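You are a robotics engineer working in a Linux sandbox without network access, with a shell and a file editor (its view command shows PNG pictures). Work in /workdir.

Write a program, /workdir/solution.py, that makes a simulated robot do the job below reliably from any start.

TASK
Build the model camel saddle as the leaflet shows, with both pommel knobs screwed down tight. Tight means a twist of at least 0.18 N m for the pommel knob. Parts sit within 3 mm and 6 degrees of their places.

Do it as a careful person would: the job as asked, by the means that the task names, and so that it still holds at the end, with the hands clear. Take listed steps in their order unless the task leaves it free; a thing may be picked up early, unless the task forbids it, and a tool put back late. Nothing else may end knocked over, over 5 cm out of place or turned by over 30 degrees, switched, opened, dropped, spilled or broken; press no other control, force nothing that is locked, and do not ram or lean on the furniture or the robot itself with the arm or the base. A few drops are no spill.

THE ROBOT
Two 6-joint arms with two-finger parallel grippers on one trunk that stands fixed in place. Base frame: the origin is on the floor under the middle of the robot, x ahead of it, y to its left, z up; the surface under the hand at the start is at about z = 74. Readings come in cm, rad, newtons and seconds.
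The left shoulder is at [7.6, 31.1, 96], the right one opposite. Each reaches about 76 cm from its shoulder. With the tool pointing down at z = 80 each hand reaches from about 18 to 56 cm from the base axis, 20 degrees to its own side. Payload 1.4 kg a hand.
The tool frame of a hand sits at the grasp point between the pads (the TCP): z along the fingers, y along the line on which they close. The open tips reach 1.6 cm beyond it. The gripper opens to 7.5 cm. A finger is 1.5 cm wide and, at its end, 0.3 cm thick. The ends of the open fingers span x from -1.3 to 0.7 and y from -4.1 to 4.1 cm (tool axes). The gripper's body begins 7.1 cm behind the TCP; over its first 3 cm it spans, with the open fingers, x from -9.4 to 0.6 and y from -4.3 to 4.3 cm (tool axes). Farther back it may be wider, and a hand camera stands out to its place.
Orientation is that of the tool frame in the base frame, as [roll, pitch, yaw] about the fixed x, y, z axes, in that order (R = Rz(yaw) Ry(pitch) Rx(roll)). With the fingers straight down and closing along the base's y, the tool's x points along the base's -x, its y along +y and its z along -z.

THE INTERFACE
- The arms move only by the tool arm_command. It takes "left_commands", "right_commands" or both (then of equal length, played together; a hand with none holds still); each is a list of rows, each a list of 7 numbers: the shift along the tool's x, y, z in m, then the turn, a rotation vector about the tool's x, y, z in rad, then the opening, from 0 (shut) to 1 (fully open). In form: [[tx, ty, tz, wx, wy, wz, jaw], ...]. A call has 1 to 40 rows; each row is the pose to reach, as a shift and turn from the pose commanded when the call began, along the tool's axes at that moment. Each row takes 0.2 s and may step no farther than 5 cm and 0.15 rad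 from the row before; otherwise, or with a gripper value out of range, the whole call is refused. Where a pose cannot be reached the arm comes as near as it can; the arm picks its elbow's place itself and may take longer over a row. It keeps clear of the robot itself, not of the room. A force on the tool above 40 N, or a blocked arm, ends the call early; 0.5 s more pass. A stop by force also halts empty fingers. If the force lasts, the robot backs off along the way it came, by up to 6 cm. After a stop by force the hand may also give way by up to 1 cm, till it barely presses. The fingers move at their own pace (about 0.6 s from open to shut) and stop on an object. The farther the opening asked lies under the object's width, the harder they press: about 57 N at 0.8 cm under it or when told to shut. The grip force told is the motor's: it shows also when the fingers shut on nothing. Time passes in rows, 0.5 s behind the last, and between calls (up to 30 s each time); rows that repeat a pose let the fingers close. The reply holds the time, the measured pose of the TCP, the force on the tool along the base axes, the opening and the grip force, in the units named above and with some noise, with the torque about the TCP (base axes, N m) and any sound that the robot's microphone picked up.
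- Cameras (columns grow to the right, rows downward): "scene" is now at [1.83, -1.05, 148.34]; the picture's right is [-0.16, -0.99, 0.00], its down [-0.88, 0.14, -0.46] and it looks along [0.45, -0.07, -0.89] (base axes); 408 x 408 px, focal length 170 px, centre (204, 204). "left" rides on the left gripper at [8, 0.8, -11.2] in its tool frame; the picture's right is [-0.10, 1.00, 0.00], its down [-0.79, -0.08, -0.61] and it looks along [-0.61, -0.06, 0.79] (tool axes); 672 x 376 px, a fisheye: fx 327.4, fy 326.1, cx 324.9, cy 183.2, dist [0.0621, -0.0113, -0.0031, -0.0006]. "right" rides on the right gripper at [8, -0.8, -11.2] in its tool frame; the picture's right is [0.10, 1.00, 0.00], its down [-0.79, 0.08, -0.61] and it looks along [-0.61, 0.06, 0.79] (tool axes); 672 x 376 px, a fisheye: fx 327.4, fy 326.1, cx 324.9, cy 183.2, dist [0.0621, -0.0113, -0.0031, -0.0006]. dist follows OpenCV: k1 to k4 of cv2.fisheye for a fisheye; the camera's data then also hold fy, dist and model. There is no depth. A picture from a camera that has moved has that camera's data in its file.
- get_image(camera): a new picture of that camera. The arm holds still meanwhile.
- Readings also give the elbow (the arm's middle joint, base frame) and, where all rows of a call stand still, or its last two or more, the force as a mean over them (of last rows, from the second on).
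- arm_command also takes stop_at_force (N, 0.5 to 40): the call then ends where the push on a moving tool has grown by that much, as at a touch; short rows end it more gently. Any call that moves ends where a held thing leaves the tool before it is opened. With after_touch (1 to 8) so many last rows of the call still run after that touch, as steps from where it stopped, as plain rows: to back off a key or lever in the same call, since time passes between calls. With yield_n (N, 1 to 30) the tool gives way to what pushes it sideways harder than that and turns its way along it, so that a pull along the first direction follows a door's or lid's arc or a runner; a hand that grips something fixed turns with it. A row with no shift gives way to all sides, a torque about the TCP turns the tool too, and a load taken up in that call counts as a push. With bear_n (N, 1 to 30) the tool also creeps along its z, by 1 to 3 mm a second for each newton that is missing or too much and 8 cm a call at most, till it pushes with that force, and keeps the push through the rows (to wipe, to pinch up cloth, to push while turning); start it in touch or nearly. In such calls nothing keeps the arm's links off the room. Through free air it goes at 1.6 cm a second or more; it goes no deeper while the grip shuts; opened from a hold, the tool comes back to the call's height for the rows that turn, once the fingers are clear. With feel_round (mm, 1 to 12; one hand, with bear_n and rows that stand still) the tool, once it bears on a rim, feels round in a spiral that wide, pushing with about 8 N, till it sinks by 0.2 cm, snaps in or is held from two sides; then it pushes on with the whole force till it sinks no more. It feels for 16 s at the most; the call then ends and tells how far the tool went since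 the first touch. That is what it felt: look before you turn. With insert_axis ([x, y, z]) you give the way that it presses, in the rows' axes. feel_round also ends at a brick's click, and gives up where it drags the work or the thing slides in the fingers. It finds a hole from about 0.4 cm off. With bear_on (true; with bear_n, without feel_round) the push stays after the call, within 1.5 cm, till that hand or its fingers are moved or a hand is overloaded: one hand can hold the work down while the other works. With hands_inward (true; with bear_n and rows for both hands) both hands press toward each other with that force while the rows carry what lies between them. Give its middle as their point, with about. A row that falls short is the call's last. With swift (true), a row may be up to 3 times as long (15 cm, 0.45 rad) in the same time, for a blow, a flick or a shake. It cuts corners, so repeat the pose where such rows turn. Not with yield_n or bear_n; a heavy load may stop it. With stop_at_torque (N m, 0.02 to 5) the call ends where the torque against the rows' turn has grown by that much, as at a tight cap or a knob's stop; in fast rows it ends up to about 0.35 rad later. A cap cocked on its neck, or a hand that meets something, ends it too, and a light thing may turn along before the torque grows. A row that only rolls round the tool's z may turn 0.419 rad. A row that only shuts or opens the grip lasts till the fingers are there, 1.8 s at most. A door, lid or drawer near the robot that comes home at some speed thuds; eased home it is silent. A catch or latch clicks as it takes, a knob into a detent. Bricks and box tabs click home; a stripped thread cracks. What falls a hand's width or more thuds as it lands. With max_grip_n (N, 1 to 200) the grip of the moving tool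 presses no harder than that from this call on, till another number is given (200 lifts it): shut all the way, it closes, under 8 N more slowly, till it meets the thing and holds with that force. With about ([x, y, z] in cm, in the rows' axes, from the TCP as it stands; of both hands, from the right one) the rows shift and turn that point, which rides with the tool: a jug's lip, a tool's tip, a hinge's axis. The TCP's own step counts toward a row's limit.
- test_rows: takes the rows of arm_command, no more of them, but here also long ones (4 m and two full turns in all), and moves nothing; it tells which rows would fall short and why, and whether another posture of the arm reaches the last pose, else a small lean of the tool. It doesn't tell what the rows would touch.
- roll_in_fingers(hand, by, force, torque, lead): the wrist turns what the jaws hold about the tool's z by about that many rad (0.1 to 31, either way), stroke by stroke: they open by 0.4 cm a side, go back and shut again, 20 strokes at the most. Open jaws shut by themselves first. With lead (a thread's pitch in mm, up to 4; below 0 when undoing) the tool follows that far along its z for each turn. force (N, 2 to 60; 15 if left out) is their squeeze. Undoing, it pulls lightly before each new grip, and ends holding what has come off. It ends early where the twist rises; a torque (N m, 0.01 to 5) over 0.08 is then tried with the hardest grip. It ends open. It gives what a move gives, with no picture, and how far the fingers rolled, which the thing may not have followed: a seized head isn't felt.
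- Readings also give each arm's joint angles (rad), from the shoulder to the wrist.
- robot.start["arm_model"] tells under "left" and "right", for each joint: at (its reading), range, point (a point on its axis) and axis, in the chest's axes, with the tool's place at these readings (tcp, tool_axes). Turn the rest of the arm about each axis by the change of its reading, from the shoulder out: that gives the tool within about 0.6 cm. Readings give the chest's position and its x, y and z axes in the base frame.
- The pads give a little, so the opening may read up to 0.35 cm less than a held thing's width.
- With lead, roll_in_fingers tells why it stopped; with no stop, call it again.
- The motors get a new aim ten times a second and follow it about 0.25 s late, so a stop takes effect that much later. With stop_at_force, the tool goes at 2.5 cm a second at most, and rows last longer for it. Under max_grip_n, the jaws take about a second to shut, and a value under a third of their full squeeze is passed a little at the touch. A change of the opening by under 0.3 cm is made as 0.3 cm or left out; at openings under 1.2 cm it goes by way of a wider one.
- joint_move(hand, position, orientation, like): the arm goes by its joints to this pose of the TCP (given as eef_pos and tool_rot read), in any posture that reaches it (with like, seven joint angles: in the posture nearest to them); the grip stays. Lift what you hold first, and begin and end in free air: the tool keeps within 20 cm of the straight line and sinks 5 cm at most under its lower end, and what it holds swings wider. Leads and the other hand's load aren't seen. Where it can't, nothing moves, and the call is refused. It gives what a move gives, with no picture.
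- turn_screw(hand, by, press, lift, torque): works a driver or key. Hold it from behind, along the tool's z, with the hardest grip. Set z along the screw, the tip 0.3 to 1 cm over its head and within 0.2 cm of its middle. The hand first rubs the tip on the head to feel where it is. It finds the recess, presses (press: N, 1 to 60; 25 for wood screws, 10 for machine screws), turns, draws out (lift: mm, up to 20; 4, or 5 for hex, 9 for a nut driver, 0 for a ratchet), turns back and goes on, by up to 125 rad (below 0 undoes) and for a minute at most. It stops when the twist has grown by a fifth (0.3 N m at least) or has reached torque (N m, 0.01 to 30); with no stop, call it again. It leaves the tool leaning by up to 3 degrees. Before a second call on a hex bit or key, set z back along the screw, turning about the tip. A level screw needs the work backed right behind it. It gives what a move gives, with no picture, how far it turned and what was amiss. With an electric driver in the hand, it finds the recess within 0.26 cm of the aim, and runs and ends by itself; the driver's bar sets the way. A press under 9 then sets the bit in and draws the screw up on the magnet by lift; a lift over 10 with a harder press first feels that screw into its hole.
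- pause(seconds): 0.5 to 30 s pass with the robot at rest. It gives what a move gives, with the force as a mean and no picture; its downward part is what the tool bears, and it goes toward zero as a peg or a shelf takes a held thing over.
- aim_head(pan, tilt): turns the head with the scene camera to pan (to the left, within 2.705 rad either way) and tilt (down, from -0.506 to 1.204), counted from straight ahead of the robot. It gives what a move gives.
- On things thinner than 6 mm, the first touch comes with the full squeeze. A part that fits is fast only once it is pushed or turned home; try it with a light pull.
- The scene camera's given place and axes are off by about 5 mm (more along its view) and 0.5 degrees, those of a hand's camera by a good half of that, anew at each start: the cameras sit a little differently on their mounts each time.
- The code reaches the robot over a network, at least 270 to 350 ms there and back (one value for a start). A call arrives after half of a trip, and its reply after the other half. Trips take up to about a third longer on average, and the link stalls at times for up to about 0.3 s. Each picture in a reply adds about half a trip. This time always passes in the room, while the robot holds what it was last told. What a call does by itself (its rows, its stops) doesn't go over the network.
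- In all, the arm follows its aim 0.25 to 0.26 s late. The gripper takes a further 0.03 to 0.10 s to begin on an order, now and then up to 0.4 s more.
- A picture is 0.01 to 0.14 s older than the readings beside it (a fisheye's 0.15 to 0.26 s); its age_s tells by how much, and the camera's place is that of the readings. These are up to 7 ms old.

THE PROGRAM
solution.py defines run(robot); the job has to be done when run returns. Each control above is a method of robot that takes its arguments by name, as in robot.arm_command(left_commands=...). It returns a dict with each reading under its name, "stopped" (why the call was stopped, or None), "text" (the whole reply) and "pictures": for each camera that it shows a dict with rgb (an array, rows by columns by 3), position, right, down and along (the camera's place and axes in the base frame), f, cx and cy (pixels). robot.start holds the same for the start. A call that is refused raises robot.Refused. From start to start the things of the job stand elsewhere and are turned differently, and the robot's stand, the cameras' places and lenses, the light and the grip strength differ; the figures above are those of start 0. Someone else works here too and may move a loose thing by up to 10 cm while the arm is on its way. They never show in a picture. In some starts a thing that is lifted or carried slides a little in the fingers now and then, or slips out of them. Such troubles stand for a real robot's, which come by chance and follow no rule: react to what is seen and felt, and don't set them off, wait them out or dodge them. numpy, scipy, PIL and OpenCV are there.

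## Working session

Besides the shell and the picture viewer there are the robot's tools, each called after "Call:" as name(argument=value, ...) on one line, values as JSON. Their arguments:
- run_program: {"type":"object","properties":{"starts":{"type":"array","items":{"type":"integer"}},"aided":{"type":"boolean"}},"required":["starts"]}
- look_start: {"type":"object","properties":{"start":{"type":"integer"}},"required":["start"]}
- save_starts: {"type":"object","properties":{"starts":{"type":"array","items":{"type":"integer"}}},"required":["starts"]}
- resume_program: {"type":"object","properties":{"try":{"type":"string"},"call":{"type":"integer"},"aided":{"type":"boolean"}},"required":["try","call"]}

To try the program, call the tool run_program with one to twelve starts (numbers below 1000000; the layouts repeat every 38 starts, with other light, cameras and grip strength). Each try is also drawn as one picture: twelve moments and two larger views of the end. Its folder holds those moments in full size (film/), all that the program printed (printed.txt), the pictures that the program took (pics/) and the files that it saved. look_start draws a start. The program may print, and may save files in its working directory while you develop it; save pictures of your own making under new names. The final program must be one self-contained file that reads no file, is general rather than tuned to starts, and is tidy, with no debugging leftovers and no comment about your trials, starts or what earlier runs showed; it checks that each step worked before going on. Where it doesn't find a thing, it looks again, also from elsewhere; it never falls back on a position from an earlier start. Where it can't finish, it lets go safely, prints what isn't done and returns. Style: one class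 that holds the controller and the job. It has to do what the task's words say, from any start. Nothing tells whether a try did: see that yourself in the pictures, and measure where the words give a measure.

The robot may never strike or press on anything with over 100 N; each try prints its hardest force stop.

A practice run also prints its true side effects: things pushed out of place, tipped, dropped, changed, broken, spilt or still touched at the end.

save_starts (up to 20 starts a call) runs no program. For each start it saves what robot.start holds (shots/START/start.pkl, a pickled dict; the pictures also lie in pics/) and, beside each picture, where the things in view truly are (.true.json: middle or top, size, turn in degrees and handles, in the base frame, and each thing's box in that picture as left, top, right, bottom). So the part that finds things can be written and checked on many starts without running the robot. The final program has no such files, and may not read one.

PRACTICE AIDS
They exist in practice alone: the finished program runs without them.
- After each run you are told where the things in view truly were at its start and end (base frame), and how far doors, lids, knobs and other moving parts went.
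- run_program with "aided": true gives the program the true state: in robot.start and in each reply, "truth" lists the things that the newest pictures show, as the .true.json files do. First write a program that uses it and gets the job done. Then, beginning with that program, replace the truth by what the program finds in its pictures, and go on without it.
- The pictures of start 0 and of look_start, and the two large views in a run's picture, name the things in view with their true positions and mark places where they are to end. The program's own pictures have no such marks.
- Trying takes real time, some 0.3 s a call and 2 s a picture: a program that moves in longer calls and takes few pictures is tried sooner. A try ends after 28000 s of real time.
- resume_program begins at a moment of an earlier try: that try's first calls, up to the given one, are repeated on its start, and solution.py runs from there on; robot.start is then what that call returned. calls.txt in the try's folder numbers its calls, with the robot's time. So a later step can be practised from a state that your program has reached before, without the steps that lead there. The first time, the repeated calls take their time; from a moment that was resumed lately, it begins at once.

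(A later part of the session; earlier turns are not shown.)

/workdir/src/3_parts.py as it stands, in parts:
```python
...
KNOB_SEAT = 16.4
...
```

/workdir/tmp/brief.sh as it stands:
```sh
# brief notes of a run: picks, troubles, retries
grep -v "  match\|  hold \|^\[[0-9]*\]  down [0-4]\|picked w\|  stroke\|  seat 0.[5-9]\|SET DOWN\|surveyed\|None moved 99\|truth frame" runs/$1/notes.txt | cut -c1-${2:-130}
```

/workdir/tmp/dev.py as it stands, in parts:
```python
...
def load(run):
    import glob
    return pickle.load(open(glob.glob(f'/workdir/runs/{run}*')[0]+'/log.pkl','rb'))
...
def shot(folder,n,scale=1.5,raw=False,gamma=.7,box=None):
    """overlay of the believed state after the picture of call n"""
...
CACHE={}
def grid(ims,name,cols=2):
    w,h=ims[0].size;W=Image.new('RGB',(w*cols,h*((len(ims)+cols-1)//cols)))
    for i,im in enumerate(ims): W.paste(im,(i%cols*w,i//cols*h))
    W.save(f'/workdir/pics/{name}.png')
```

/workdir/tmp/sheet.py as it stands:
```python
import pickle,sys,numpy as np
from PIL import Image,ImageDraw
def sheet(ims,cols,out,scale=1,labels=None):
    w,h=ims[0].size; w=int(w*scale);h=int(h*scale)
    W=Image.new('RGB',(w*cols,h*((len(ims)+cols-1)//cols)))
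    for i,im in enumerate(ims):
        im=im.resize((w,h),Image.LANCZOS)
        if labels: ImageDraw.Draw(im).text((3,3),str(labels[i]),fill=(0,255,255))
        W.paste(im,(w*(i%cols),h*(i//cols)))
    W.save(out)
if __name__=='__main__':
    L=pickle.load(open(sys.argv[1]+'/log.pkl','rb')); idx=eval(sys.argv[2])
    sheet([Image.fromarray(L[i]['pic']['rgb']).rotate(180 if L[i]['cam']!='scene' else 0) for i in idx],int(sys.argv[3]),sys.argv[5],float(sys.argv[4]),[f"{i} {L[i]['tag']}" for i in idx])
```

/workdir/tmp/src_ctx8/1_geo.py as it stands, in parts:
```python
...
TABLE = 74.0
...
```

Call:
run_program(starts=[456,458,459,460,461,462,467,472,475,478,480,482], aided=true)

```text
start 456: the program ran to its end; ended at 1824 s after 912 calls; force stops 0; side effects: none; picture: runs/031_start456/film.png
truly, at the start (base frame, cm): saddle frame middle [40.3, 3.3, 75.2], turned 144.0 degrees; saddle arch middle [46.4, 27.6, 83.3], turned -88.0 degrees; side lattice middle [48.1, -23.7, 78.7], turned -93.0 degrees; pommel collar middle [31.1, 32.3, 75.5], turned 114.0 degrees; saddle arch middle [46.6, 21.2, 83.3], turned -88.0 degrees; side lattice middle [54.1, -24.0, 78.7], turned -93.0 degrees; saddle seat middle [33.0, -35.6, 75.3], turned -131.0 degrees; pommel knob middle [61.1, -29.1, 75.5], turned 164.0 degrees; pommel knob middle [37.9, -17.0, 75.5], turned -143.0 degrees; arch rack middle [46.5, 24.4, 75.3], turned -88.0 degrees; lattice rack middle [51.1, -23.9, 75.3], turned -93.0 degrees
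truly, at the end (base frame, cm): saddle frame middle [28.6, 2.6, 75.2], turned 90.0 degrees; saddle arch middle [28.6, 11.4, 83.2], turned -91.0 degrees; side lattice middle [22.6, 2.6, 78.6], turned -90.0 degrees; pommel collar middle [28.6, 11.4, 88.9], turned 26.0 degrees; saddle arch middle [28.6, -6.2, 83.2], turned -90.0 degrees; side lattice middle [34.6, 2.6, 78.6], turned 90.0 degrees; pommel collar middle [28.5, -6.2, 88.9], turned -42.0 degrees; saddle seat middle [28.6, 2.6, 87.5], turned -91.0 degrees; pommel knob middle [28.6, 11.4, 91.9], turned -27.0 degrees; pommel knob middle [28.6, -6.2, 91.9], turned -12.0 degrees
The saddle is built and both knobs are tight.

start 458: the program ran to its end; ended at 1910 s after 921 calls; force stops 0; side effects: none; picture: runs/031_start458/film.png
truly, at the start (base frame, cm): saddle frame middle [33.4, 15.8, 75.2], turned -2.0 degrees; saddle arch middle [48.1, 49.2, 83.3], turned -126.0 degrees; side lattice middle [46.6, -2.8, 78.7], turned -79.0 degrees; pommel collar middle [44.2, 28.9, 75.5], turned 40.0 degrees; saddle arch middle [44.3, 44.0, 83.3], turned -126.0 degrees; side lattice middle [52.5, -1.7, 78.7], turned -79.0 degrees; pommel collar middle [25.5, 44.3, 75.5], turned 95.0 degrees; saddle seat middle [29.6, -6.7, 75.3], turned 130.0 degrees; pommel knob middle [47.1, -18.6, 75.5], turned 173.0 degrees; pommel knob middle [63.4, -13.8, 75.5], turned -29.0 degrees; arch rack middle [46.2, 46.6, 75.3], turned -126.0 degrees; lattice rack middle [49.5, -2.3, 75.3], turned -79.0 degrees; leaflet middle [69.9, 13.9, 87.3], turned -92.0 degrees
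truly, at the end (base frame, cm): saddle frame middle [33.4, 15.9, 75.2], turned -2.0 degrees; saddle arch middle [42.2, 15.5, 83.1], turned 178.0 degrees; side lattice middle [33.2, 9.9, 78.6], turned 178.0 degrees; pommel collar middle [24.7, 16.2, 88.9], turned 39.0 degrees; saddle arch middle [24.6, 16.2, 83.2], turned 178.0 degrees; side lattice middle [33.7, 21.8, 78.6], turned -2.0 degrees; pommel collar middle [42.2, 15.5, 88.9], turned -40.0 degrees; saddle seat middle [33.5, 15.8, 87.5], turned 178.0 degrees; pommel knob middle [42.2, 15.5, 91.9], turned -39.0 degrees; pommel knob middle [24.6, 16.2, 91.9], turned 130.0 degrees; arch rack middle [46.2, 46.6, 75.3], turned -126.0 degrees
trouble: the collar is not where it was
The saddle is built and both knobs are tight.

start 459: the program ran to its end; ended at 1869 s after 932 calls; force stops 0; side effects: none; picture: runs/031_start459/film.png
truly, at the start (base frame, cm): saddle frame middle [33.5, -0.8, 75.2], turned 2.0 degrees; saddle arch middle [47.8, 22.3, 83.3], turned -98.0 degrees; side lattice middle [47.2, -21.7, 78.7], turned -80.0 degrees; pommel collar middle [31.9, 33.3, 75.5], turned 143.0 degrees; saddle arch middle [47.0, 16.0, 83.3], turned -98.0 degrees; side lattice middle [53.1, -20.6, 78.7], turned -80.0 degrees; pommel collar middle [39.5, 34.7, 75.5], turned -151.0 degrees; saddle seat middle [24.7, -24.2, 75.3], turned -122.0 degrees; pommel knob middle [35.1, -39.1, 75.5], turned -45.0 degrees; pommel knob middle [38.6, -30.4, 75.5], turned 58.0 degrees; arch rack middle [47.4, 19.2, 75.3], turned -98.0 degrees; lattice rack middle [50.2, -21.2, 75.3], turned -80.0 degrees; leaflet middle [70.2, 8.5, 87.3], turned -96.0 degrees
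truly, at the end (base frame, cm): saddle frame middle [31.5, 0.4, 75.2], turned 60.0 degrees; saddle arch middle [35.9, 8.0, 83.2], turned -121.0 degrees; side lattice middle [26.3, 3.4, 78.6], turned -120.0 degrees; pommel collar middle [36.0, 8.0, 88.9], turned 21.0 degrees; saddle arch middle [27.1, -7.2, 83.2], turned -120.0 degrees; side lattice middle [36.7, -2.7, 78.6], turned -120.0 degrees; pommel collar middle [27.1, -7.2, 88.9], turned 111.0 degrees; saddle seat middle [31.6, 0.4, 87.5], turned -120.0 degrees; pommel knob middle [35.9, 8.0, 91.9], turned -131.0 degrees; pommel knob middle [27.1, -7.2, 91.9], turned -172.0 degrees
The saddle is built and both knobs are tight.

start 460: the program ran to its end; ended at 1935 s after 948 calls; force stops 0; side effects: none; picture: runs/031_start460/film.png
truly, at the start (base frame, cm): saddle frame middle [41.8, 6.1, 75.2], turned -73.0 degrees; saddle arch middle [47.0, 39.9, 83.3], turned -108.0 degrees; side lattice middle [45.1, -18.1, 78.7], turned -90.0 degrees; pommel collar middle [47.7, 49.1, 75.5], turned -79.0 degrees; saddle arch middle [45.0, 33.8, 83.3], turned -108.0 degrees; side lattice middle [51.1, -18.1, 78.7], turned -90.0 degrees; pommel collar middle [27.5, 7.3, 75.5], turned 144.0 degrees; saddle seat middle [29.9, -25.7, 75.3], turned -24.0 degrees; pommel knob middle [31.3, -36.4, 75.5], turned 66.0 degrees; pommel knob middle [61.2, -16.2, 75.5], turned 62.0 degrees; arch rack middle [46.0, 36.8, 75.3], turned -108.0 degrees; lattice rack middle [48.1, -18.1, 75.3], turned -90.0 degrees
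truly, at the end (base frame, cm): saddle frame middle [28.3, 0.1, 75.2], turned -90.0 degrees; saddle arch middle [28.4, -8.7, 83.1], turned 90.0 degrees; side lattice middle [34.4, 0.1, 78.6], turned -89.0 degrees; pommel collar middle [28.4, -8.7, 88.9], turned 170.0 degrees; saddle arch middle [28.2, 8.9, 83.2], turned 90.0 degrees; side lattice middle [22.3, 0.0, 78.6], turned -90.0 degrees; pommel collar middle [28.2, 8.9, 88.9], turned 99.0 degrees; saddle seat middle [28.2, 0.1, 87.5], turned 91.0 degrees; pommel knob middle [28.4, -8.7, 91.9], turned -127.0 degrees; pommel knob middle [28.2, 8.9, 91.9], turned -148.0 degrees; arch rack middle [46.0, 36.8, 75.3], turned -108.0 degrees
The saddle is built and both knobs are tight.

start 461: the program ran to its end; ended at 1266 s after 698 calls; force stops 0; side effects: none; picture: runs/031_start461/film.png
truly, at the start (base frame, cm): saddle frame middle [57.9, -3.3, 75.2], turned 56.0 degrees; saddle arch middle [77.2, 13.1, 83.3], turned -137.0 degrees; side lattice middle [39.1, -25.6, 78.7], turned -159.0 degrees; pommel collar middle [41.4, 4.5, 75.5], turned 102.0 degrees; saddle arch middle [72.5, 8.7, 83.3], turned -137.0 degrees; side lattice middle [41.3, -31.2, 78.7], turned -159.0 degrees; pommel collar middle [48.6, 20.3, 75.5], turned 137.0 degrees; saddle seat middle [25.0, -23.0, 75.3], turned 30.0 degrees; pommel knob middle [33.6, -3.6, 75.5], turned 21.0 degrees; pommel knob middle [28.4, -36.8, 75.5], turned -81.0 degrees; lattice rack middle [40.2, -28.4, 75.3], turned -159.0 degrees
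truly, at the end (base frame, cm): saddle frame middle [36.7, -5.9, 75.2], turned -29.0 degrees; saddle arch middle [44.1, -9.9, 83.2], turned 151.0 degrees; side lattice middle [33.7, -11.1, 78.6], turned 151.0 degrees; pommel collar middle [43.9, -9.8, 88.9], turned 152.0 degrees; saddle arch middle [30.7, 1.6, 82.3], turned 147.0 degrees; side lattice middle [39.6, -0.6, 78.6], turned 151.0 degrees; pommel collar middle [30.5, 1.7, 88.0], turned 118.0 degrees; saddle seat middle [37.2, -4.1, 87.1], turned -41.0 degrees; pommel knob middle [23.4, -15.8, 75.5], turned 52.0 degrees; pommel knob middle [23.0, -42.8, 75.5], turned -31.0 degrees; clay pot middle [40.3, -64.4, 78.6], turned -135.0 degrees; lattice rack middle [40.2, -28.4, 75.3], turned -159.0 degrees
trouble: the frame is not where it was
trouble: the arm was stopped: stopped in row 5 (right hand): the held thing left the tool; the commanded pose is now the measured one
trouble: the frame is not where it was
trouble: the frame is not where it was
trouble: the frame is not where it was
trouble: the frame is not where it was
trouble: the frame is not where it was
trouble: the frame is not where it was
trouble: the frame is not where it was
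not done: fit the knob, fit the knob

start 462: the program ran to its end; ended at 1876 s after 970 calls; force stops 0; side effects: none; picture: runs/031_start462/film.png
truly, at the start (base frame, cm): saddle frame middle [48.3, 16.2, 75.2], turned 95.0 degrees; saddle arch middle [46.7, 42.1, 83.3], turned -85.0 degrees; side lattice middle [45.5, -8.1, 78.7], turned -92.0 degrees; pommel collar middle [22.9, 12.8, 75.5], turned 114.0 degrees; saddle arch middle [47.3, 35.7, 83.3], turned -85.0 degrees; side lattice middle [51.5, -8.3, 78.7], turned -92.0 degrees; pommel collar middle [27.3, 45.7, 75.5], turned -105.0 degrees; saddle seat middle [31.5, -26.6, 75.3], turned -149.0 degrees; pommel knob middle [21.8, 4.2, 75.5], turned -89.0 degrees; pommel knob middle [27.0, -1.4, 75.5], turned -94.0 degrees; arch rack middle [47.0, 38.9, 75.3], turned -85.0 degrees; lattice rack middle [48.5, -8.2, 75.3], turned -92.0 degrees
truly, at the end (base frame, cm): saddle frame middle [34.0, 20.8, 75.2], turned 118.0 degrees; saddle arch middle [38.2, 13.1, 83.2], turned 118.0 degrees; side lattice middle [39.3, 23.7, 78.6], turned -61.0 degrees; pommel collar middle [38.2, 13.2, 88.9], turned 122.0 degrees; saddle arch middle [29.8, 28.5, 83.2], turned -62.0 degrees; side lattice middle [28.8, 18.0, 78.6], turned -61.0 degrees; pommel collar middle [29.8, 28.5, 88.9], turned 150.0 degrees; saddle seat middle [34.0, 20.8, 87.5], turned -61.0 degrees; pommel knob middle [29.8, 28.5, 91.9], turned 58.0 degrees; pommel knob middle [38.1, 13.1, 91.9], turned 23.0 degrees; arch rack middle [47.0, 38.9, 75.3], turned -85.0 degrees
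The saddle is built and both knobs are tight.

start 467: the program ran to its end; ended at 1943 s after 978 calls; force stops 0; side effects: none; picture: runs/031_start467/film.png
truly, at the start (base frame, cm): saddle frame middle [34.2, 17.3, 75.2], turned -165.0 degrees; saddle arch middle [47.4, 39.7, 83.3], turned -87.0 degrees; side lattice middle [41.7, -14.4, 78.7], turned -90.0 degrees; pommel collar middle [28.2, 31.4, 75.5], turned 44.0 degrees; saddle arch middle [47.7, 33.3, 83.3], turned -87.0 degrees; side lattice middle [47.7, -14.4, 78.7], turned -90.0 degrees; pommel collar middle [54.9, 18.7, 75.5], turned 170.0 degrees; saddle seat middle [34.1, -35.6, 75.3], turned -114.0 degrees; pommel knob middle [31.9, -9.3, 75.5], turned -172.0 degrees; pommel knob middle [45.9, 1.9, 75.5], turned -98.0 degrees; arch rack middle [47.5, 36.5, 75.3], turned -87.0 degrees; lattice rack middle [44.7, -14.4, 75.3], turned -90.0 degrees; leaflet middle [69.8, 6.6, 87.3], turned -94.0 degrees
truly, at the end (base frame, cm): saddle frame middle [31.2, 9.5, 75.2], turned 73.0 degrees; saddle arch middle [28.7, 1.1, 83.2], turned 73.0 degrees; side lattice middle [25.4, 11.2, 78.6], turned -107.0 degrees; pommel collar middle [33.7, 17.9, 88.9], turned -63.0 degrees; saddle arch middle [33.7, 17.9, 83.2], turned 72.0 degrees; side lattice middle [36.9, 7.7, 78.6], turned -107.0 degrees; pommel collar middle [28.6, 1.2, 88.9], turned 153.0 degrees; saddle seat middle [31.2, 9.6, 87.5], turned -107.0 degrees; pommel knob middle [28.7, 1.1, 91.9], turned -130.0 degrees; pommel knob middle [33.7, 17.9, 91.9], turned 91.0 degrees; arch rack middle [47.5, 36.5, 75.3], turned -87.0 degrees
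trouble: the knob is not where it was
The saddle is built and both knobs are tight.

start 472: the program ran to its end; ended at 1783 s after 885 calls; force stops 0; side effects: none; picture: runs/031_start472/film.png
truly, at the start (base frame, cm): saddle frame middle [40.1, 10.2, 75.2], turned -10.0 degrees; saddle arch middle [44.9, 41.5, 83.3], turned -74.0 degrees; side lattice middle [47.1, -17.2, 78.7], turned -87.0 degrees; pommel collar middle [31.9, 45.3, 75.5], turned -70.0 degrees; saddle arch middle [46.6, 35.3, 83.3], turned -74.0 degrees; side lattice middle [53.1, -16.9, 78.7], turned -87.0 degrees; pommel collar middle [51.1, 25.4, 75.5], turned -160.0 degrees; saddle seat middle [33.3, -24.1, 75.3], turned 127.0 degrees; pommel knob middle [56.2, -31.2, 75.5], turned 27.0 degrees; pommel knob middle [40.8, -3.3, 75.5], turned -166.0 degrees; arch rack middle [45.8, 38.4, 75.3], turned -74.0 degrees; lattice rack middle [50.1, -17.1, 75.3], turned -87.0 degrees
truly, at the end (base frame, cm): saddle frame middle [33.9, 9.2, 75.2], turned -122.0 degrees; saddle arch middle [38.5, 16.6, 83.2], turned 58.0 degrees; side lattice middle [28.8, 12.3, 78.6], turned -122.0 degrees; pommel collar middle [38.5, 16.6, 88.9], turned -34.0 degrees; saddle arch middle [29.3, 1.7, 83.2], turned -122.0 degrees; side lattice middle [39.1, 6.0, 78.6], turned -122.0 degrees; pommel collar middle [29.4, 1.7, 88.9], turned 77.0 degrees; saddle seat middle [34.0, 9.1, 87.5], turned -122.0 degrees; pommel knob middle [29.3, 1.7, 91.9], turned 93.0 degrees; pommel knob middle [38.5, 16.6, 91.9], turned -118.0 degrees; arch rack middle [45.8, 38.4, 75.3], turned -74.0 degrees
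The saddle is built and both knobs are tight.

start 475: the program ran to its end; ended at 1892 s after 927 calls; force stops 0; side effects: none; picture: runs/031_start475/film.png
truly, at the start (base frame, cm): saddle frame middle [42.0, 5.7, 75.2], turned -97.0 degrees; saddle arch middle [37.7, 35.5, 83.3], turned -87.0 degrees; side lattice middle [44.8, -22.8, 78.7], turned -61.0 degrees; pommel collar middle [19.7, 6.4, 75.5], turned 169.0 degrees; saddle arch middle [38.0, 29.1, 83.3], turned -87.0 degrees; side lattice middle [50.0, -19.9, 78.7], turned -61.0 degrees; pommel collar middle [22.5, 32.0, 75.5], turned 53.0 degrees; saddle seat middle [30.3, -20.4, 75.3], turned -113.0 degrees; pommel knob middle [42.1, -41.6, 75.5], turned 22.0 degrees; pommel knob middle [60.3, -36.7, 75.5], turned -142.0 degrees; arch rack middle [37.9, 32.3, 75.3], turned -87.0 degrees; leaflet middle [68.5, 11.3, 87.3], turned -83.0 degrees; lattice rack middle [47.4, -21.4, 75.3], turned -61.0 degrees
truly, at the end (base frame, cm): saddle frame middle [36.3, 5.3, 75.2], turned -90.0 degrees; saddle arch middle [36.2, 14.1, 83.2], turned 90.0 degrees; side lattice middle [30.3, 5.2, 78.6], turned 90.0 degrees; pommel collar middle [36.3, -3.5, 88.9], turned -104.0 degrees; saddle arch middle [36.3, -3.5, 83.2], turned -90.0 degrees; side lattice middle [42.3, 5.3, 78.6], turned 90.0 degrees; pommel collar middle [36.2, 14.0, 88.9], turned 51.0 degrees; saddle seat middle [36.3, 5.3, 87.5], turned -90.0 degrees; pommel knob middle [36.3, -3.5, 91.9], turned -174.0 degrees; pommel knob middle [36.2, 14.1, 91.9], turned 110.0 degrees; arch rack middle [37.9, 32.3, 75.3], turned -87.0 degrees
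The saddle is built and both knobs are tight.

start 478: the program ran to its end; ended at 1861 s after 922 calls; force stops 0; side effects: none; picture: runs/031_start478/film.png
truly, at the start (base frame, cm): saddle frame middle [42.8, 5.2, 75.2], turned 175.0 degrees; saddle arch middle [34.8, 30.9, 83.3], turned -58.0 degrees; side lattice middle [54.6, -13.1, 78.7], turned -92.0 degrees; pommel collar middle [54.7, 22.7, 75.5], turned 11.0 degrees; saddle arch middle [38.2, 25.4, 83.3], turned -58.0 degrees; side lattice middle [60.6, -13.3, 78.7], turned -92.0 degrees; pommel collar middle [41.2, 46.7, 75.5], turned -20.0 degrees; saddle seat middle [40.3, -19.2, 75.3], turned 42.0 degrees; pommel knob middle [25.4, -20.3, 75.5], turned 36.0 degrees; pommel knob middle [65.0, -36.7, 75.5], turned 7.0 degrees; arch rack middle [36.5, 28.1, 75.3], turned -58.0 degrees
truly, at the end (base frame, cm): saddle frame middle [29.2, 0.6, 75.2], turned 87.0 degrees; saddle arch middle [28.6, -8.2, 83.2], turned -94.0 degrees; side lattice middle [23.2, 1.0, 78.6], turned -93.0 degrees; pommel collar middle [28.6, -8.2, 88.9], turned -78.0 degrees; saddle arch middle [29.6, 9.4, 83.2], turned -94.0 degrees; side lattice middle [35.1, 0.3, 78.6], turned -93.0 degrees; pommel collar middle [29.7, 9.4, 88.9], turned -141.0 degrees; saddle seat middle [29.2, 0.6, 87.5], turned 87.0 degrees; pommel knob middle [28.6, -8.2, 91.9], turned 149.0 degrees; pommel knob middle [29.6, 9.4, 91.9], turned 177.0 degrees; arch rack middle [36.5, 28.1, 75.3], turned -58.0 degrees
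The saddle is built and both knobs are tight.

start 480: the program ran to its end; ended at 2125 s after 1016 calls; force stops 0; side effects: none; picture: runs/031_start480/film.png
truly, at the start (base frame, cm): saddle frame middle [41.6, 15.2, 75.2], turned -84.0 degrees; saddle arch middle [33.7, 40.8, 83.3], turned -72.0 degrees; side lattice middle [38.1, -8.6, 78.7], turned -89.0 degrees; pommel collar middle [37.1, 50.9, 75.5], turned 50.0 degrees; saddle arch middle [35.6, 34.7, 83.3], turned -72.0 degrees; side lattice middle [44.1, -8.5, 78.7], turned -89.0 degrees; pommel collar middle [20.7, 14.6, 75.5], turned 56.0 degrees; saddle seat middle [26.7, -8.1, 75.3], turned -98.0 degrees; pommel knob middle [51.3, -23.8, 75.5], turned -109.0 degrees; pommel knob middle [53.6, -4.3, 75.5], turned 20.0 degrees; arch rack middle [34.7, 37.8, 75.3], turned -72.0 degrees; lattice rack middle [41.1, -8.6, 75.3], turned -89.0 degrees
truly, at the end (base frame, cm): saddle frame middle [38.8, 15.1, 75.2], turned -108.0 degrees; saddle arch middle [41.6, 23.4, 83.2], turned -108.0 degrees; side lattice middle [44.6, 13.3, 78.6], turned -108.0 degrees; pommel collar middle [41.6, 23.5, 88.9], turned -84.0 degrees; saddle arch middle [36.1, 6.8, 83.2], turned -108.0 degrees; side lattice middle [33.2, 17.0, 78.6], turned -108.0 degrees; pommel collar middle [36.1, 6.8, 88.9], turned 150.0 degrees; saddle seat middle [38.8, 15.1, 87.5], turned -108.0 degrees; pommel knob middle [36.1, 6.8, 91.9], turned 13.0 degrees; pommel knob middle [41.6, 23.4, 91.9], turned -138.0 degrees; arch rack middle [34.7, 37.8, 75.3], turned -72.0 degrees
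trouble: the collar is not where it was
trouble: the collar is not where it was
trouble: the collar is not where it was
The saddle is built and both knobs are tight.

start 482: the program ran to its end; ended at 1853 s after 892 calls; force stops 0; side effects: none; picture: runs/031_start482/film.png
truly, at the start (base frame, cm): saddle frame middle [49.3, 7.8, 75.2], turned -20.0 degrees; saddle arch middle [44.8, 32.9, 83.3], turned -86.0 degrees; side lattice middle [51.1, -18.1, 78.7], turned -121.0 degrees; pommel collar middle [28.6, -1.0, 75.5], turned 178.0 degrees; saddle arch middle [45.3, 26.5, 83.3], turned -86.0 degrees; side lattice middle [56.3, -21.2, 78.7], turned -121.0 degrees; pommel collar middle [51.8, 40.0, 75.5], turned 61.0 degrees; saddle seat middle [26.4, -17.3, 75.3], turned -70.0 degrees; pommel knob middle [47.4, -33.6, 75.5], turned 119.0 degrees; pommel knob middle [62.7, -38.4, 75.5], turned 177.0 degrees; arch rack middle [45.1, 29.7, 75.3], turned -86.0 degrees; lattice rack middle [53.7, -19.7, 75.3], turned -121.0 degrees
truly, at the end (base frame, cm): saddle frame middle [29.8, 8.1, 75.2], turned -91.0 degrees; saddle arch middle [29.5, -0.7, 83.1], turned 88.0 degrees; side lattice middle [23.8, 8.3, 78.6], turned -92.0 degrees; saddle arch middle [30.0, 16.9, 83.2], turned -92.0 degrees; side lattice middle [35.8, 8.0, 78.6], turned -91.0 degrees; pommel collar middle [30.0, 16.9, 88.9], turned -98.0 degrees; saddle seat middle [29.7, 8.2, 87.5], turned -92.0 degrees; pommel knob middle [29.5, -0.7, 91.9], turned -93.0 degrees; pommel knob middle [30.0, 16.9, 91.9], turned -17.0 degrees
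The saddle is built and both knobs are tight.
```

```bash
cd /workdir; bash tmp/brief.sh 031_start461 150 | tail -n +7| head -44; echo; bash tmp/brief.sh 031_start480 150 | grep -B1 -A2 TROUBLE
```

```text
[33] PICK l knob [34. -4.] at [0. 0.] pitch 0 yaw -45 cost 0.4
[56] PICK r frame [58. -3.] at [0. 6.] pitch 35 yaw 0 cost 2.3
[89] TROUBLE look:1153 < set_down:1543 < set_down:2090 < put_away:1651 < deliver:1621
[97] found frame [37.5 -5.4] None moved 1.1 err 0.9
[97] PICK r side lattice [ 40. -26.] at [-1.5  0. ] pitch 0 yaw 0 cost 0.1
[134] PICK r side lattice [ 42. -31.] at [-1.5  0. ] pitch 0 yaw 0 cost 0.2
[177] PICK l arch [73.  9.] at [0. 0.] pitch 63 yaw -55 cost 3.3
[207] PICK l arch [52. 12.] at [0. 0.] pitch 15 yaw 0 cost 0.4
[244] PICK l arch [77. 14.] at [0. 0.] pitch 70 yaw -55 cost 3.7
[271] PICK l arch [52.  8.] at [0. 0.] pitch 30 yaw -55 cost 2.1
[298]   hold* arch 0.67 0.57 n121 c3 [-0.01  0.06  0.02  0.08 -0.08 -4.12] true-believed [-0.12  0.01 -0.08] yaw 0.4 tilt 1/0.5
[376]  down 6 more; miss [-0.    0.08 -0.23] [ 0.11 -0.06 -0.1 ] true-believed [-0.1   0.   -0.15] yaw 0.1 tilt 0/0.1
[383] INSERT tries 4 true-believed [-0.07  0.03 -0.14] yaw 1.0 tilt 0/0.1
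[383] PICK r seat [ 26. -23.] at [-3.  0.] pitch 10 yaw 0 cost 1.2
[404] TROUBLE send:973 < send:2015 < travel:1422 < approach:1455 < insert:1579 < insert:2093 < deliver:1626
[413] found seat [ 28.6 -22.8] None moved 2.9 err 0.9
[413] PICK r seat [ 29. -23.] at [-3.  0.] pitch 0 yaw 0 cost 0.8
[449] PICK l collar [49. 20.] at [0. 0.] pitch 0 yaw -23 cost 1.1
[493] PICK l collar [42.  5.] at [0. 0.] pitch 45 yaw -113 cost 2.3
[526]   hold* collar 0.93 0.92 n4 c0 [-0.   -0.    0.11  0.    0.01 -0.  ] true-believed [ 0.07 -0.14  0.09] yaw -0.0 tilt 2/1.5
[529] PICK r knob [ 29. -37.] at [0. 0.] pitch 0 yaw 0 cost 0.1
[566]   pull False stayed 0.66 lifted 0.65 n97 rise 0.29 [0.9, 1.1, 0.0, 17.2]
[571] TROUBLE look:1153 < approach:1458 < insert:1579 < insert:2093 < deliver:1626
[578] found frame [37.3 -5.1] None moved 0.9 err 1.0
[582] TROUBLE look:1153 < approach:1458 < insert:1579 < insert:2093 < deliver:1626
[589] found frame [37.3 -5.1] None moved 0.0 err 1.0
[593] TROUBLE look:1153 < approach:1458 < insert:1579 < insert:2093 < deliver:1626
[600] found frame [37.3 -5.1] None moved 0.0 err 1.0
[608] PICK l knob [40. 16.] at [0. 0.] pitch 0 yaw -45 cost 0.3
[632] TROUBLE look:1153 < approach:1458 < insert:1579 < insert:2093 < deliver:1626
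[638] found frame [37.3 -5.1] None moved 0.9 err 1.0
[641] TROUBLE look:1153 < approach:1458 < insert:1579 < insert:2093 < deliver:1626
[647] found frame [37.3 -5.1] None moved 0.0 err 1.0
[650] TROUBLE look:1153 < approach:1458 < insert:1579 < insert:2093 < deliver:1626
[656] found frame [37.3 -5.2] None moved 0.0 err 1.0
[664] PICK l knob [48. 24.] at [0. 0.] pitch 0 yaw -45 cost 3.1
[686] TROUBLE look:1153 < approach:1458 < insert:1579 < insert:2093 < deliver:1626

[363] PICK l collar [21. 15.] at [0. 0.] pitch 20 yaw 45 cost 2.1
[367] TROUBLE look:1153 < approach:1458 < reach_round:1494 < pick:1509 < pick:2056 < fetch:1900
[378] found collar [20.8 14.3] right moved 0.3 err 0.3
[378] PICK l collar [21. 14.] at [0. 0.] pitch 20 yaw 45 cost 2.2
[384] TROUBLE look:1153 < approach:1458 < reach_round:1494 < pick:1509 < pick:2056 < fetch:1900
[394] found collar [20.7 14.3] right moved 0.1 err 0.3
[394] PICK l collar [21. 14.] at [0. 0.] pitch 20 yaw 45 cost 2.6
[400] TROUBLE look:1153 < approach:1458 < reach_round:1494 < pick:1509 < pick:2056 < fetch:1900
[412] found collar [20.6 14.2] right moved 0.1 err 0.4
[412] PICK l collar [21. 14.] at [0. 0.] pitch 0 yaw -23 cost 3.8
```

```bash
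cd /workdir && awk -F'[][]' '$2>=374 && $2<=383' runs/031_start461/notes.txt | cut -c1-150;  awk -F'[][]' '$2>=296 && $2<=374 || $2>383 && $2<530' runs/031_start461/notes.txt | grep " down .*true\|  seat 0" | cut -c1-150; cat > tmp/v1.py <<'E'
exec(open('/workdir/tmp/dev.py').read())
F='/workdir/runs/031_start461';G='/workdir/runs/031_start480'
grid([shot(F,n,1.1) for n in (376,383,441)]+[shot(G,367,1.1)],'a461')
L,P=CACHE[F];last=None
for p in P:
    if 300<p['n']<460:
        o=[(t['name'][-4:],t['centre'],t['yaw'],t['tilt']) for t in p['truth'] or [] if t['name'] in('saddle frame','saddle arch') and t['centre'][0]<39]
        if p['n'] in (376,378,380,383,403,432,441,443,445,449): print(p['n'],o)
E
python3 tmp/v1.py
```

```text
[374]   match l cam [ 0.  -0.   0.   0.1 -0.   0. ] frame:0.73/0.68n310d0.0 icerack:0.78/0.77n72d0.0 seat:0.82/0.78n211d0.0 knob:0.93/0.91n25d0.0 0.1s
[376]   match l cam [-0.  -0.   0.  -0.   0.1 -0. ] frame:0.74/0.69n317d0.0 icerack:0.80/0.79n70d0.0 seat:0.82/0.78n212d0.0 knob:0.93/0.90n25d0.0 0.1s
[376]  down 6 more; miss [-0.    0.08 -0.23] [ 0.11 -0.06 -0.1 ] true-believed [-0.1   0.   -0.15] yaw 0.1 tilt 0/0.1
[378]   match l cam [ 0.   0.  -0.  -0.  -0.1  0. ] frame:0.76/0.71n356d0.0 icerack:0.79/0.78n70d0.0 seat:0.80/0.78n212d0.0 knob:0.93/0.91n25d0.0 0.1s
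[378]   hold arch 0.66 0.55 n119 c3 [-0.08  0.12 -0.    0.51  0.35 -1.81] true-believed [-0.11  0.03 -0.04] yaw 0.5 tilt 1/0.6
[380]   match l cam [ 0.  -0.  -0.   0.   0.1 -0. ] frame:0.75/0.71n362d0.0 icerack:0.79/0.79n72d0.0 seat:0.80/0.77n215d0.0 knob:0.93/0.92n25d0.0 0.1s
[380]   hold arch 0.67 0.55 n119 c4 [-0.17  0.24  0.02  1.01  0.73 -1.94] true-believed [-0.03  0.02 -0.04] yaw 1.1 tilt 0/0.3
[383]   match l cam [-0.1 -0.1  0.1 -0.1  0.   0. ] frame:0.74/0.72n228d0.1 icerack:0.79/0.78n83d0.0 seat:0.82/0.80n207d0.0 knob:0.94/0.93n25d0.0 0.1s
[383]   seat 0.74 dz 0.02
[383] INSERT tries 4 true-believed [-0.07  0.03 -0.14] yaw 1.0 tilt 0/0.1
[383] PICK r seat [ 26. -23.] at [-3.  0.] pitch 10 yaw 0 cost 1.2
[304]  down 0 more; miss [-0.05  0.01 -0.03] [-0.12 -0.01 -0.03] true-believed [-0.07  0.03 -0.14] yaw 1.0 tilt 0/0.1
[324]  down 2 more; miss [-0.   -0.12  0.03] [0.06 0.03 0.06] true-believed [-0.12  0.03 -0.1 ] yaw 0.9 tilt 0/0.1
[348]  down 4 more; miss [-0.04  0.01  0.06] [0.13 0.05 0.02] true-believed [-0.09  0.02 -0.13] yaw 1.0 tilt 0/0.1
[442]  down 0 more; miss [0.   0.08 0.04] [ 0.18 -0.22  0.01] true-believed [ 0.07  0.06 -0.03] yaw 1.0 tilt 1/0.3
[449]   seat 0.72 dz 0.06
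[486]  down 0 more; miss [0.08 0.02 0.15] [-0.26 -0.18  0.05] true-believed [-0.05 -0.1  -0.15] yaw -0.0 tilt 0/0.3
[493]   seat 0.67 dz 0.27
[522]  down 0 more; miss [-0.01 -0.04 -0.03] [0.03 0.   0.3 ] true-believed [0.15 0.13 0.03] yaw -0.0 tilt 0/0.0
[529]   seat 0.82 dz 0.01
376 [('rame', [36.7, -5.9, 75.2], -29.0, 0), ('arch', [28.9, -1.7, 83.2], 151.0, 0)]
378 [('rame', [36.7, -5.9, 75.2], -29.0, 0), ('arch', [28.9, -1.7, 83.2], 151.0, 0)]
380 [('rame', [36.7, -5.9, 75.2], -29.0, 0), ('arch', [28.9, -1.7, 83.2], 151.0, 0)]
383 [('rame', [36.7, -5.9, 75.2], -29.0, 0), ('arch', [28.9, -1.7, 83.2], 151.0, 0)]
403 [('rame', [36.7, -5.9, 75.2], -29.0, 0), ('arch', [28.9, -1.7, 83.2], 151.0, 0)]
432 [('rame', [36.7, -5.9, 75.2], -29.0, 0), ('arch', [28.9, -1.7, 83.2], 151.0, 0)]
449 [('rame', [36.7, -5.9, 75.2], -29.0, 0), ('arch', [28.9, -1.7, 83.2], 151.0, 0)]
```

View /workdir/pics/a461.png

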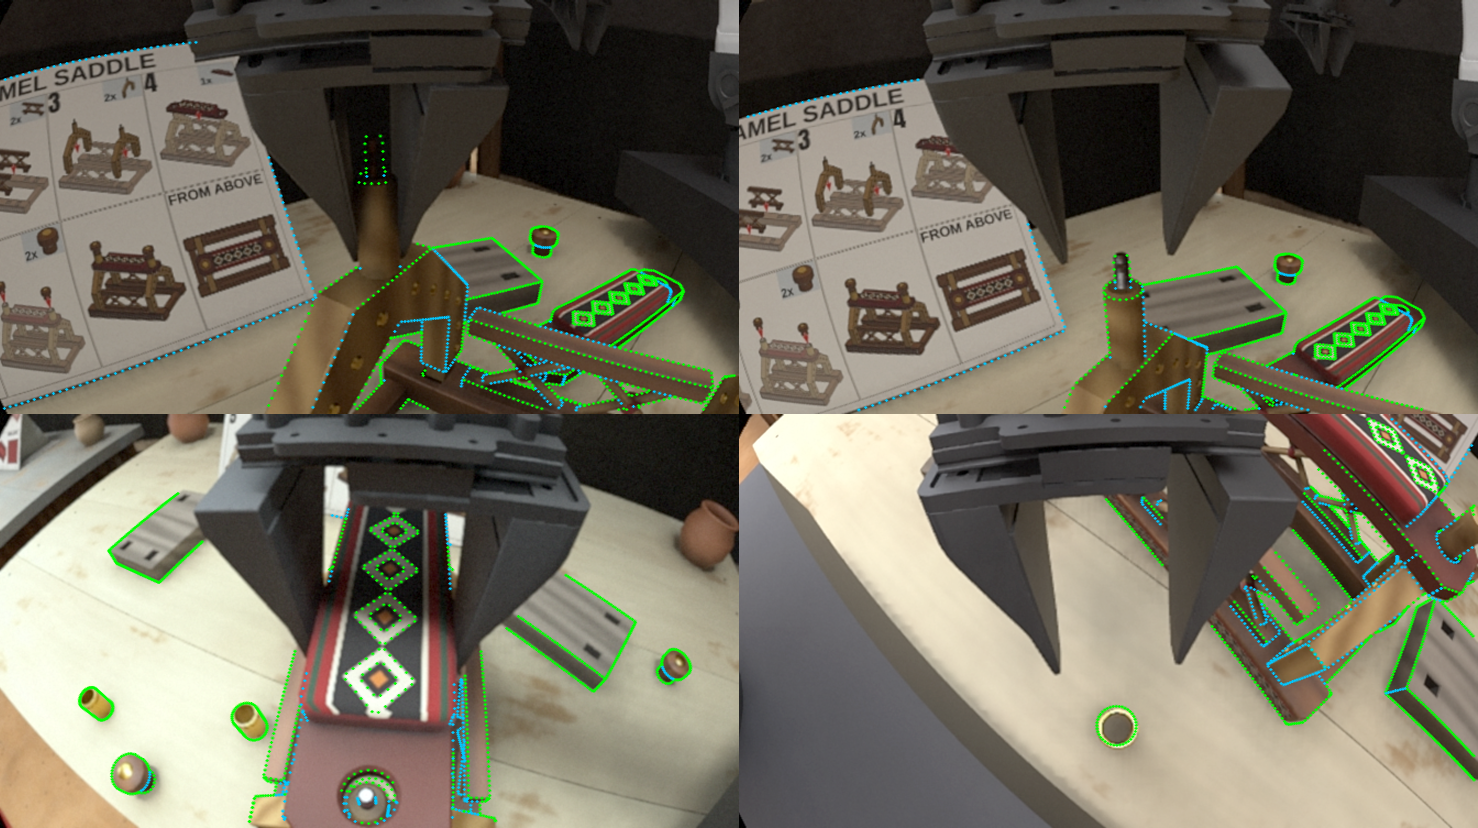

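```bash
cd /workdir && grep "  pull" runs/0[23]*/notes.txt | cut -c6-140; awk -F'[][]' '$2>=560 && $2<=571' runs/031_start461/notes.txt | cut -c1-150; cat > tmp/kn.py <<'E'
exec(open('/workdir/tmp/dev.py').read())
import sys
O=[]
for F in sorted(glob.glob('/workdir/runs/'+sys.argv[1])):
    L=pickle.load(open(F+'/log.pkl','rb'))
    for i,e in enumerate(L):
        if e['what']=='down' and e['err']:
            pre=[x for x in L[:i] if 'things' in x][-1]; A=[a for a in pre['arms'] if a['load'] is not None][0]
            th=pre['things'][A['load']]
            if th['kind']!='knob': continue
            sd=[x for x in L[i:i+10] if x['what']=='send'][0]
            z=(th['T'][2,3]+(sd['read']-A['read'])[2,3])-TABLE-KNOB_SEAT
            O.append((round(z,2),round(sd['force'][2]),F[-3:]))
print(' '.join(f'{a}/{b}' for a,b,c in sorted(O)), sorted(O)[-3:])
E
python3 tmp/kn.py "0[23][0189]_start[34]??"
```

```text
028_start394/notes.txt:[437]   pull True stayed 0.65 lifted 0.68 n113 rise 0.41 [0.9, 0.9, 17.0, 0.0]
028_start399/notes.txt:[769]   pull False stayed 0.59 lifted 0.51 n51 rise 0.88 [0.9, 0.9, 18.1, 0.0]
030_start441/notes.txt:[688]   pull False stayed 0.75 lifted 0.53 n99 rise 0.76 [0.9, 0.9, 16.4, 18.1]
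030_start441/notes.txt:[708]   pull False stayed 0.71 lifted 0.60 n99 rise 0.70 [0.9, 0.9, 16.4, 18.0]
030_start445/notes.txt:[389]   pull True stayed 0.57 lifted 0.72 n80 rise 0.64 [0.9, 0.9, 17.0, 0.0]
030_start445/notes.txt:[672]   pull False stayed 0.82 lifted 0.62 n93 rise 0.85 [0.9, 0.9, 16.4, 17.8]
030_start445/notes.txt:[688]   pull False stayed 0.82 lifted 0.79 n97 rise 0.35 [0.9, 0.9, 16.4, 17.3]
030_start445/notes.txt:[706]   pull False stayed 0.81 lifted 0.73 n92 rise 0.61 [0.9, 0.9, 16.4, 17.6]
030_start445/notes.txt:[724]   pull False stayed 0.80 lifted 0.29 n93 rise 0.87 [0.9, 0.9, 16.4, 18.2]
030_start445/notes.txt:[741]   pull True stayed 0.61 lifted 0.71 n96 rise 0.49 [0.9, 0.9, 16.4, 17.0]
031_start461/notes.txt:[566]   pull False stayed 0.66 lifted 0.65 n97 rise 0.29 [0.9, 1.1, 0.0, 17.2]
031_start467/notes.txt:[694]   pull False stayed 0.73 lifted 0.25 n89 rise 0.82 [0.9, 0.9, 16.4, 18.1]
031_start467/notes.txt:[711]   pull False stayed 0.76 lifted 0.61 n98 rise 0.74 [0.9, 0.9, 16.4, 18.0]
031_start467/notes.txt:[728]   pull False stayed 0.75 lifted 0.23 n95 rise 0.92 [0.9, 0.9, 16.4, 18.2]
031_start467/notes.txt:[745]   pull False stayed 0.76 lifted 0.66 n97 rise 0.64 [0.9, 0.9, 16.4, 17.9]
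031_start467/notes.txt:[763]   pull True stayed 0.71 lifted 0.74 n98 rise 0.34 [0.9, 0.9, 16.4, 17.0]
031_start472/notes.txt:[653]   pull False stayed 0.69 lifted 0.56 n48 rise 0.74 [0.9, 0.9, 18.1, 16.4]
031_start478/notes.txt:[672]   pull False stayed 0.81 lifted 0.26 n94 rise 0.96 [0.9, 0.9, 16.4, 18.0]
[561]   match r cam [-0.  0.  0.  0.  0. -0.] frame:0.71/0.70n313d0.0 icerack:0.74/0.71n51d0.0 0.1s
[561]   hold knob 0.63 0.53 n20 c2 [ 0.02 -0.01  0.13 -0.01  0.    0.  ] true-believed [ 0.17  0.   -0.16] yaw -0.0 tilt 0/0.1
[563]   match r cam [-0. -0. -0. -0.  0. -0.] frame:0.70/0.69n319d0.0 icerack:0.73/0.70n51d0.0 0.1s
[563]   hold knob 0.55 0.43 n20 c2 [ 0.02 -0.    0.14  0.    0.   -0.  ] true-believed [ 0.17  0.06 -0.2 ] yaw -0.0 tilt 0/0.4
[563]  down 0 more; miss [ 0.03 -0.03 -0.12] [-0.37  0.17  0.03] true-believed [ 0.17  0.06 -0.2 ] yaw -0.0 tilt 0/0.4
[566]   pull False stayed 0.66 lifted 0.65 n97 rise 0.29 [0.9, 1.1, 0.0, 17.2]
[569]   match r cam [ 0.  0.  0. -0.  0.  0.] frame!!:0.27/0.20n316d0.0 0.4s
[571]   match r cam [-0.   0.  -0.1  0.1  0.1 -0. ] frame!!:0.32/0.24n486d0.0 icerack:0.78/0.76n69d0.1 0.6s
[571]   match r cam [-0.  0.  0.  0.  0.  0.] frame!!:0.28/0.23n451d0.0 0.4s
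[571] TROUBLE look:1153 < approach:1458 < insert:1579 < insert:2093 < deliver:1626
0.53/6 0.56/5 0.58/4 0.58/4 0.58/5 0.58/6 0.58/9 0.59/4 0.59/5 0.59/5 0.59/6 0.6/2 0.6/5 0.61/4 0.61/4 0.61/6 0.62/5 0.63/3 0.63/3 0.63/7 0.64/2 0.64/3 0.64/3 0.64/5 0.64/5 0.66/4 0.66/4 0.66/5 0.66/5 0.66/6 0.67/4 0.67/4 0.67/7 0.68/2 0.68/4 0.68/5 0.68/5 0.69/4 0.69/4 0.69/5 0.69/5 0.69/6 0.69/6 0.7/2 0.7/6 0.7/6 0.71/2 0.71/2 0.71/5 0.72/6 0.72/6 0.72/7 0.73/3 0.73/5 0.73/5 0.73/7 0.74/4 0.76/2 0.76/6 0.77/4 0.77/4 0.77/6 0.78/4 0.78/5 0.8/6 0.82/6 0.83/3 1.09/7 1.09/10 1.12/6 1.13/7 1.15/7 1.15/9 1.15/10 1.18/10 [(np.float64(1.15), 9, '467'), (np.float64(1.15), 10, '445'), (np.float64(1.18), 10, '467')]
```

```bash
cd /workdir && sed -n '/^def colour_test(/,/^def find(/p' src/6_find.py; sed -n '/^def lathe(/,/^def rod(/p' src/1_geo.py | head -20
```

```text
def colour_test(view, parts, others):
    """A function that tells, for shifts of a pose of the (kind, local pose) parts, how well the picture's colours fit.

    It returns the likeness within the parts' outline and the likeness just outside it.
    """
    tint = tint_of(view, surroundings(view) if parts[0][0].round else table_colour(view))
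    known = covered(view, [(piece, inv(view.T) @ T) for form, T in others if form is not BEAM_SHADE
                           for piece in form.solids], 1)
    known |= ~usable(view, np.indices(view.size).T, 0)
    maps, samples = [], []
    for sort, local in parts:
        cloud = sort.form.cloud[sort.form.cloud[:, 2] > 0.9]
        maps.append(cv2.GaussianBlur(np.where(known, 0.2, likeness(tint, sort.hue)).astype(np.float32), (0, 0), 0.7))
        samples.append(apply(local, cloud[np.linspace(0, len(cloud) - 1, 100 // (len(parts) + 1)).astype(int)]))
    corners = np.vstack([apply(local, sort.form.hull.corners) for sort, local in parts])
    corners = corners[np.unique((corners @ unit(box([0, 0, 0], [2, 2, 2], 1).corners + 0.01).T).argmax(0))]
    directions = ring(1, 0, sides=12)[:, :2]
    anything = np.max(maps, 0)

    def test(T, shifts):
        inside = np.mean([lookup(image, pixels_of(view, apply(T, points) + shifts[:, None])).mean(1)
                          for image, points in zip(maps, samples)], 0)
        pixels = pixels_of(view, apply(T, corners) + shifts[:, None])
        margin = 1 + 0.8 * view.focal[0] / norm(T[:3, 3] + shifts - view.T[:3, 3], axis=1)
        rim = np.take_along_axis(pixels, (pixels @ directions.T).argmax(1)[..., None], 1) + margin[:, None, None] * directions
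        rim = np.hstack([rim + share * (np.roll(rim, 1, 1) - rim) for share in (0.25, 0.75)])
        return inside, lookup(anything, rim).mean(1)

    return test


def find(view, parts, spots, others):
def lathe(profile, sharp=rad(55)):
    return solid(np.vstack([ring(radius, z) for radius, z in profile]), sharp)


def rod(a, b, radius):
```

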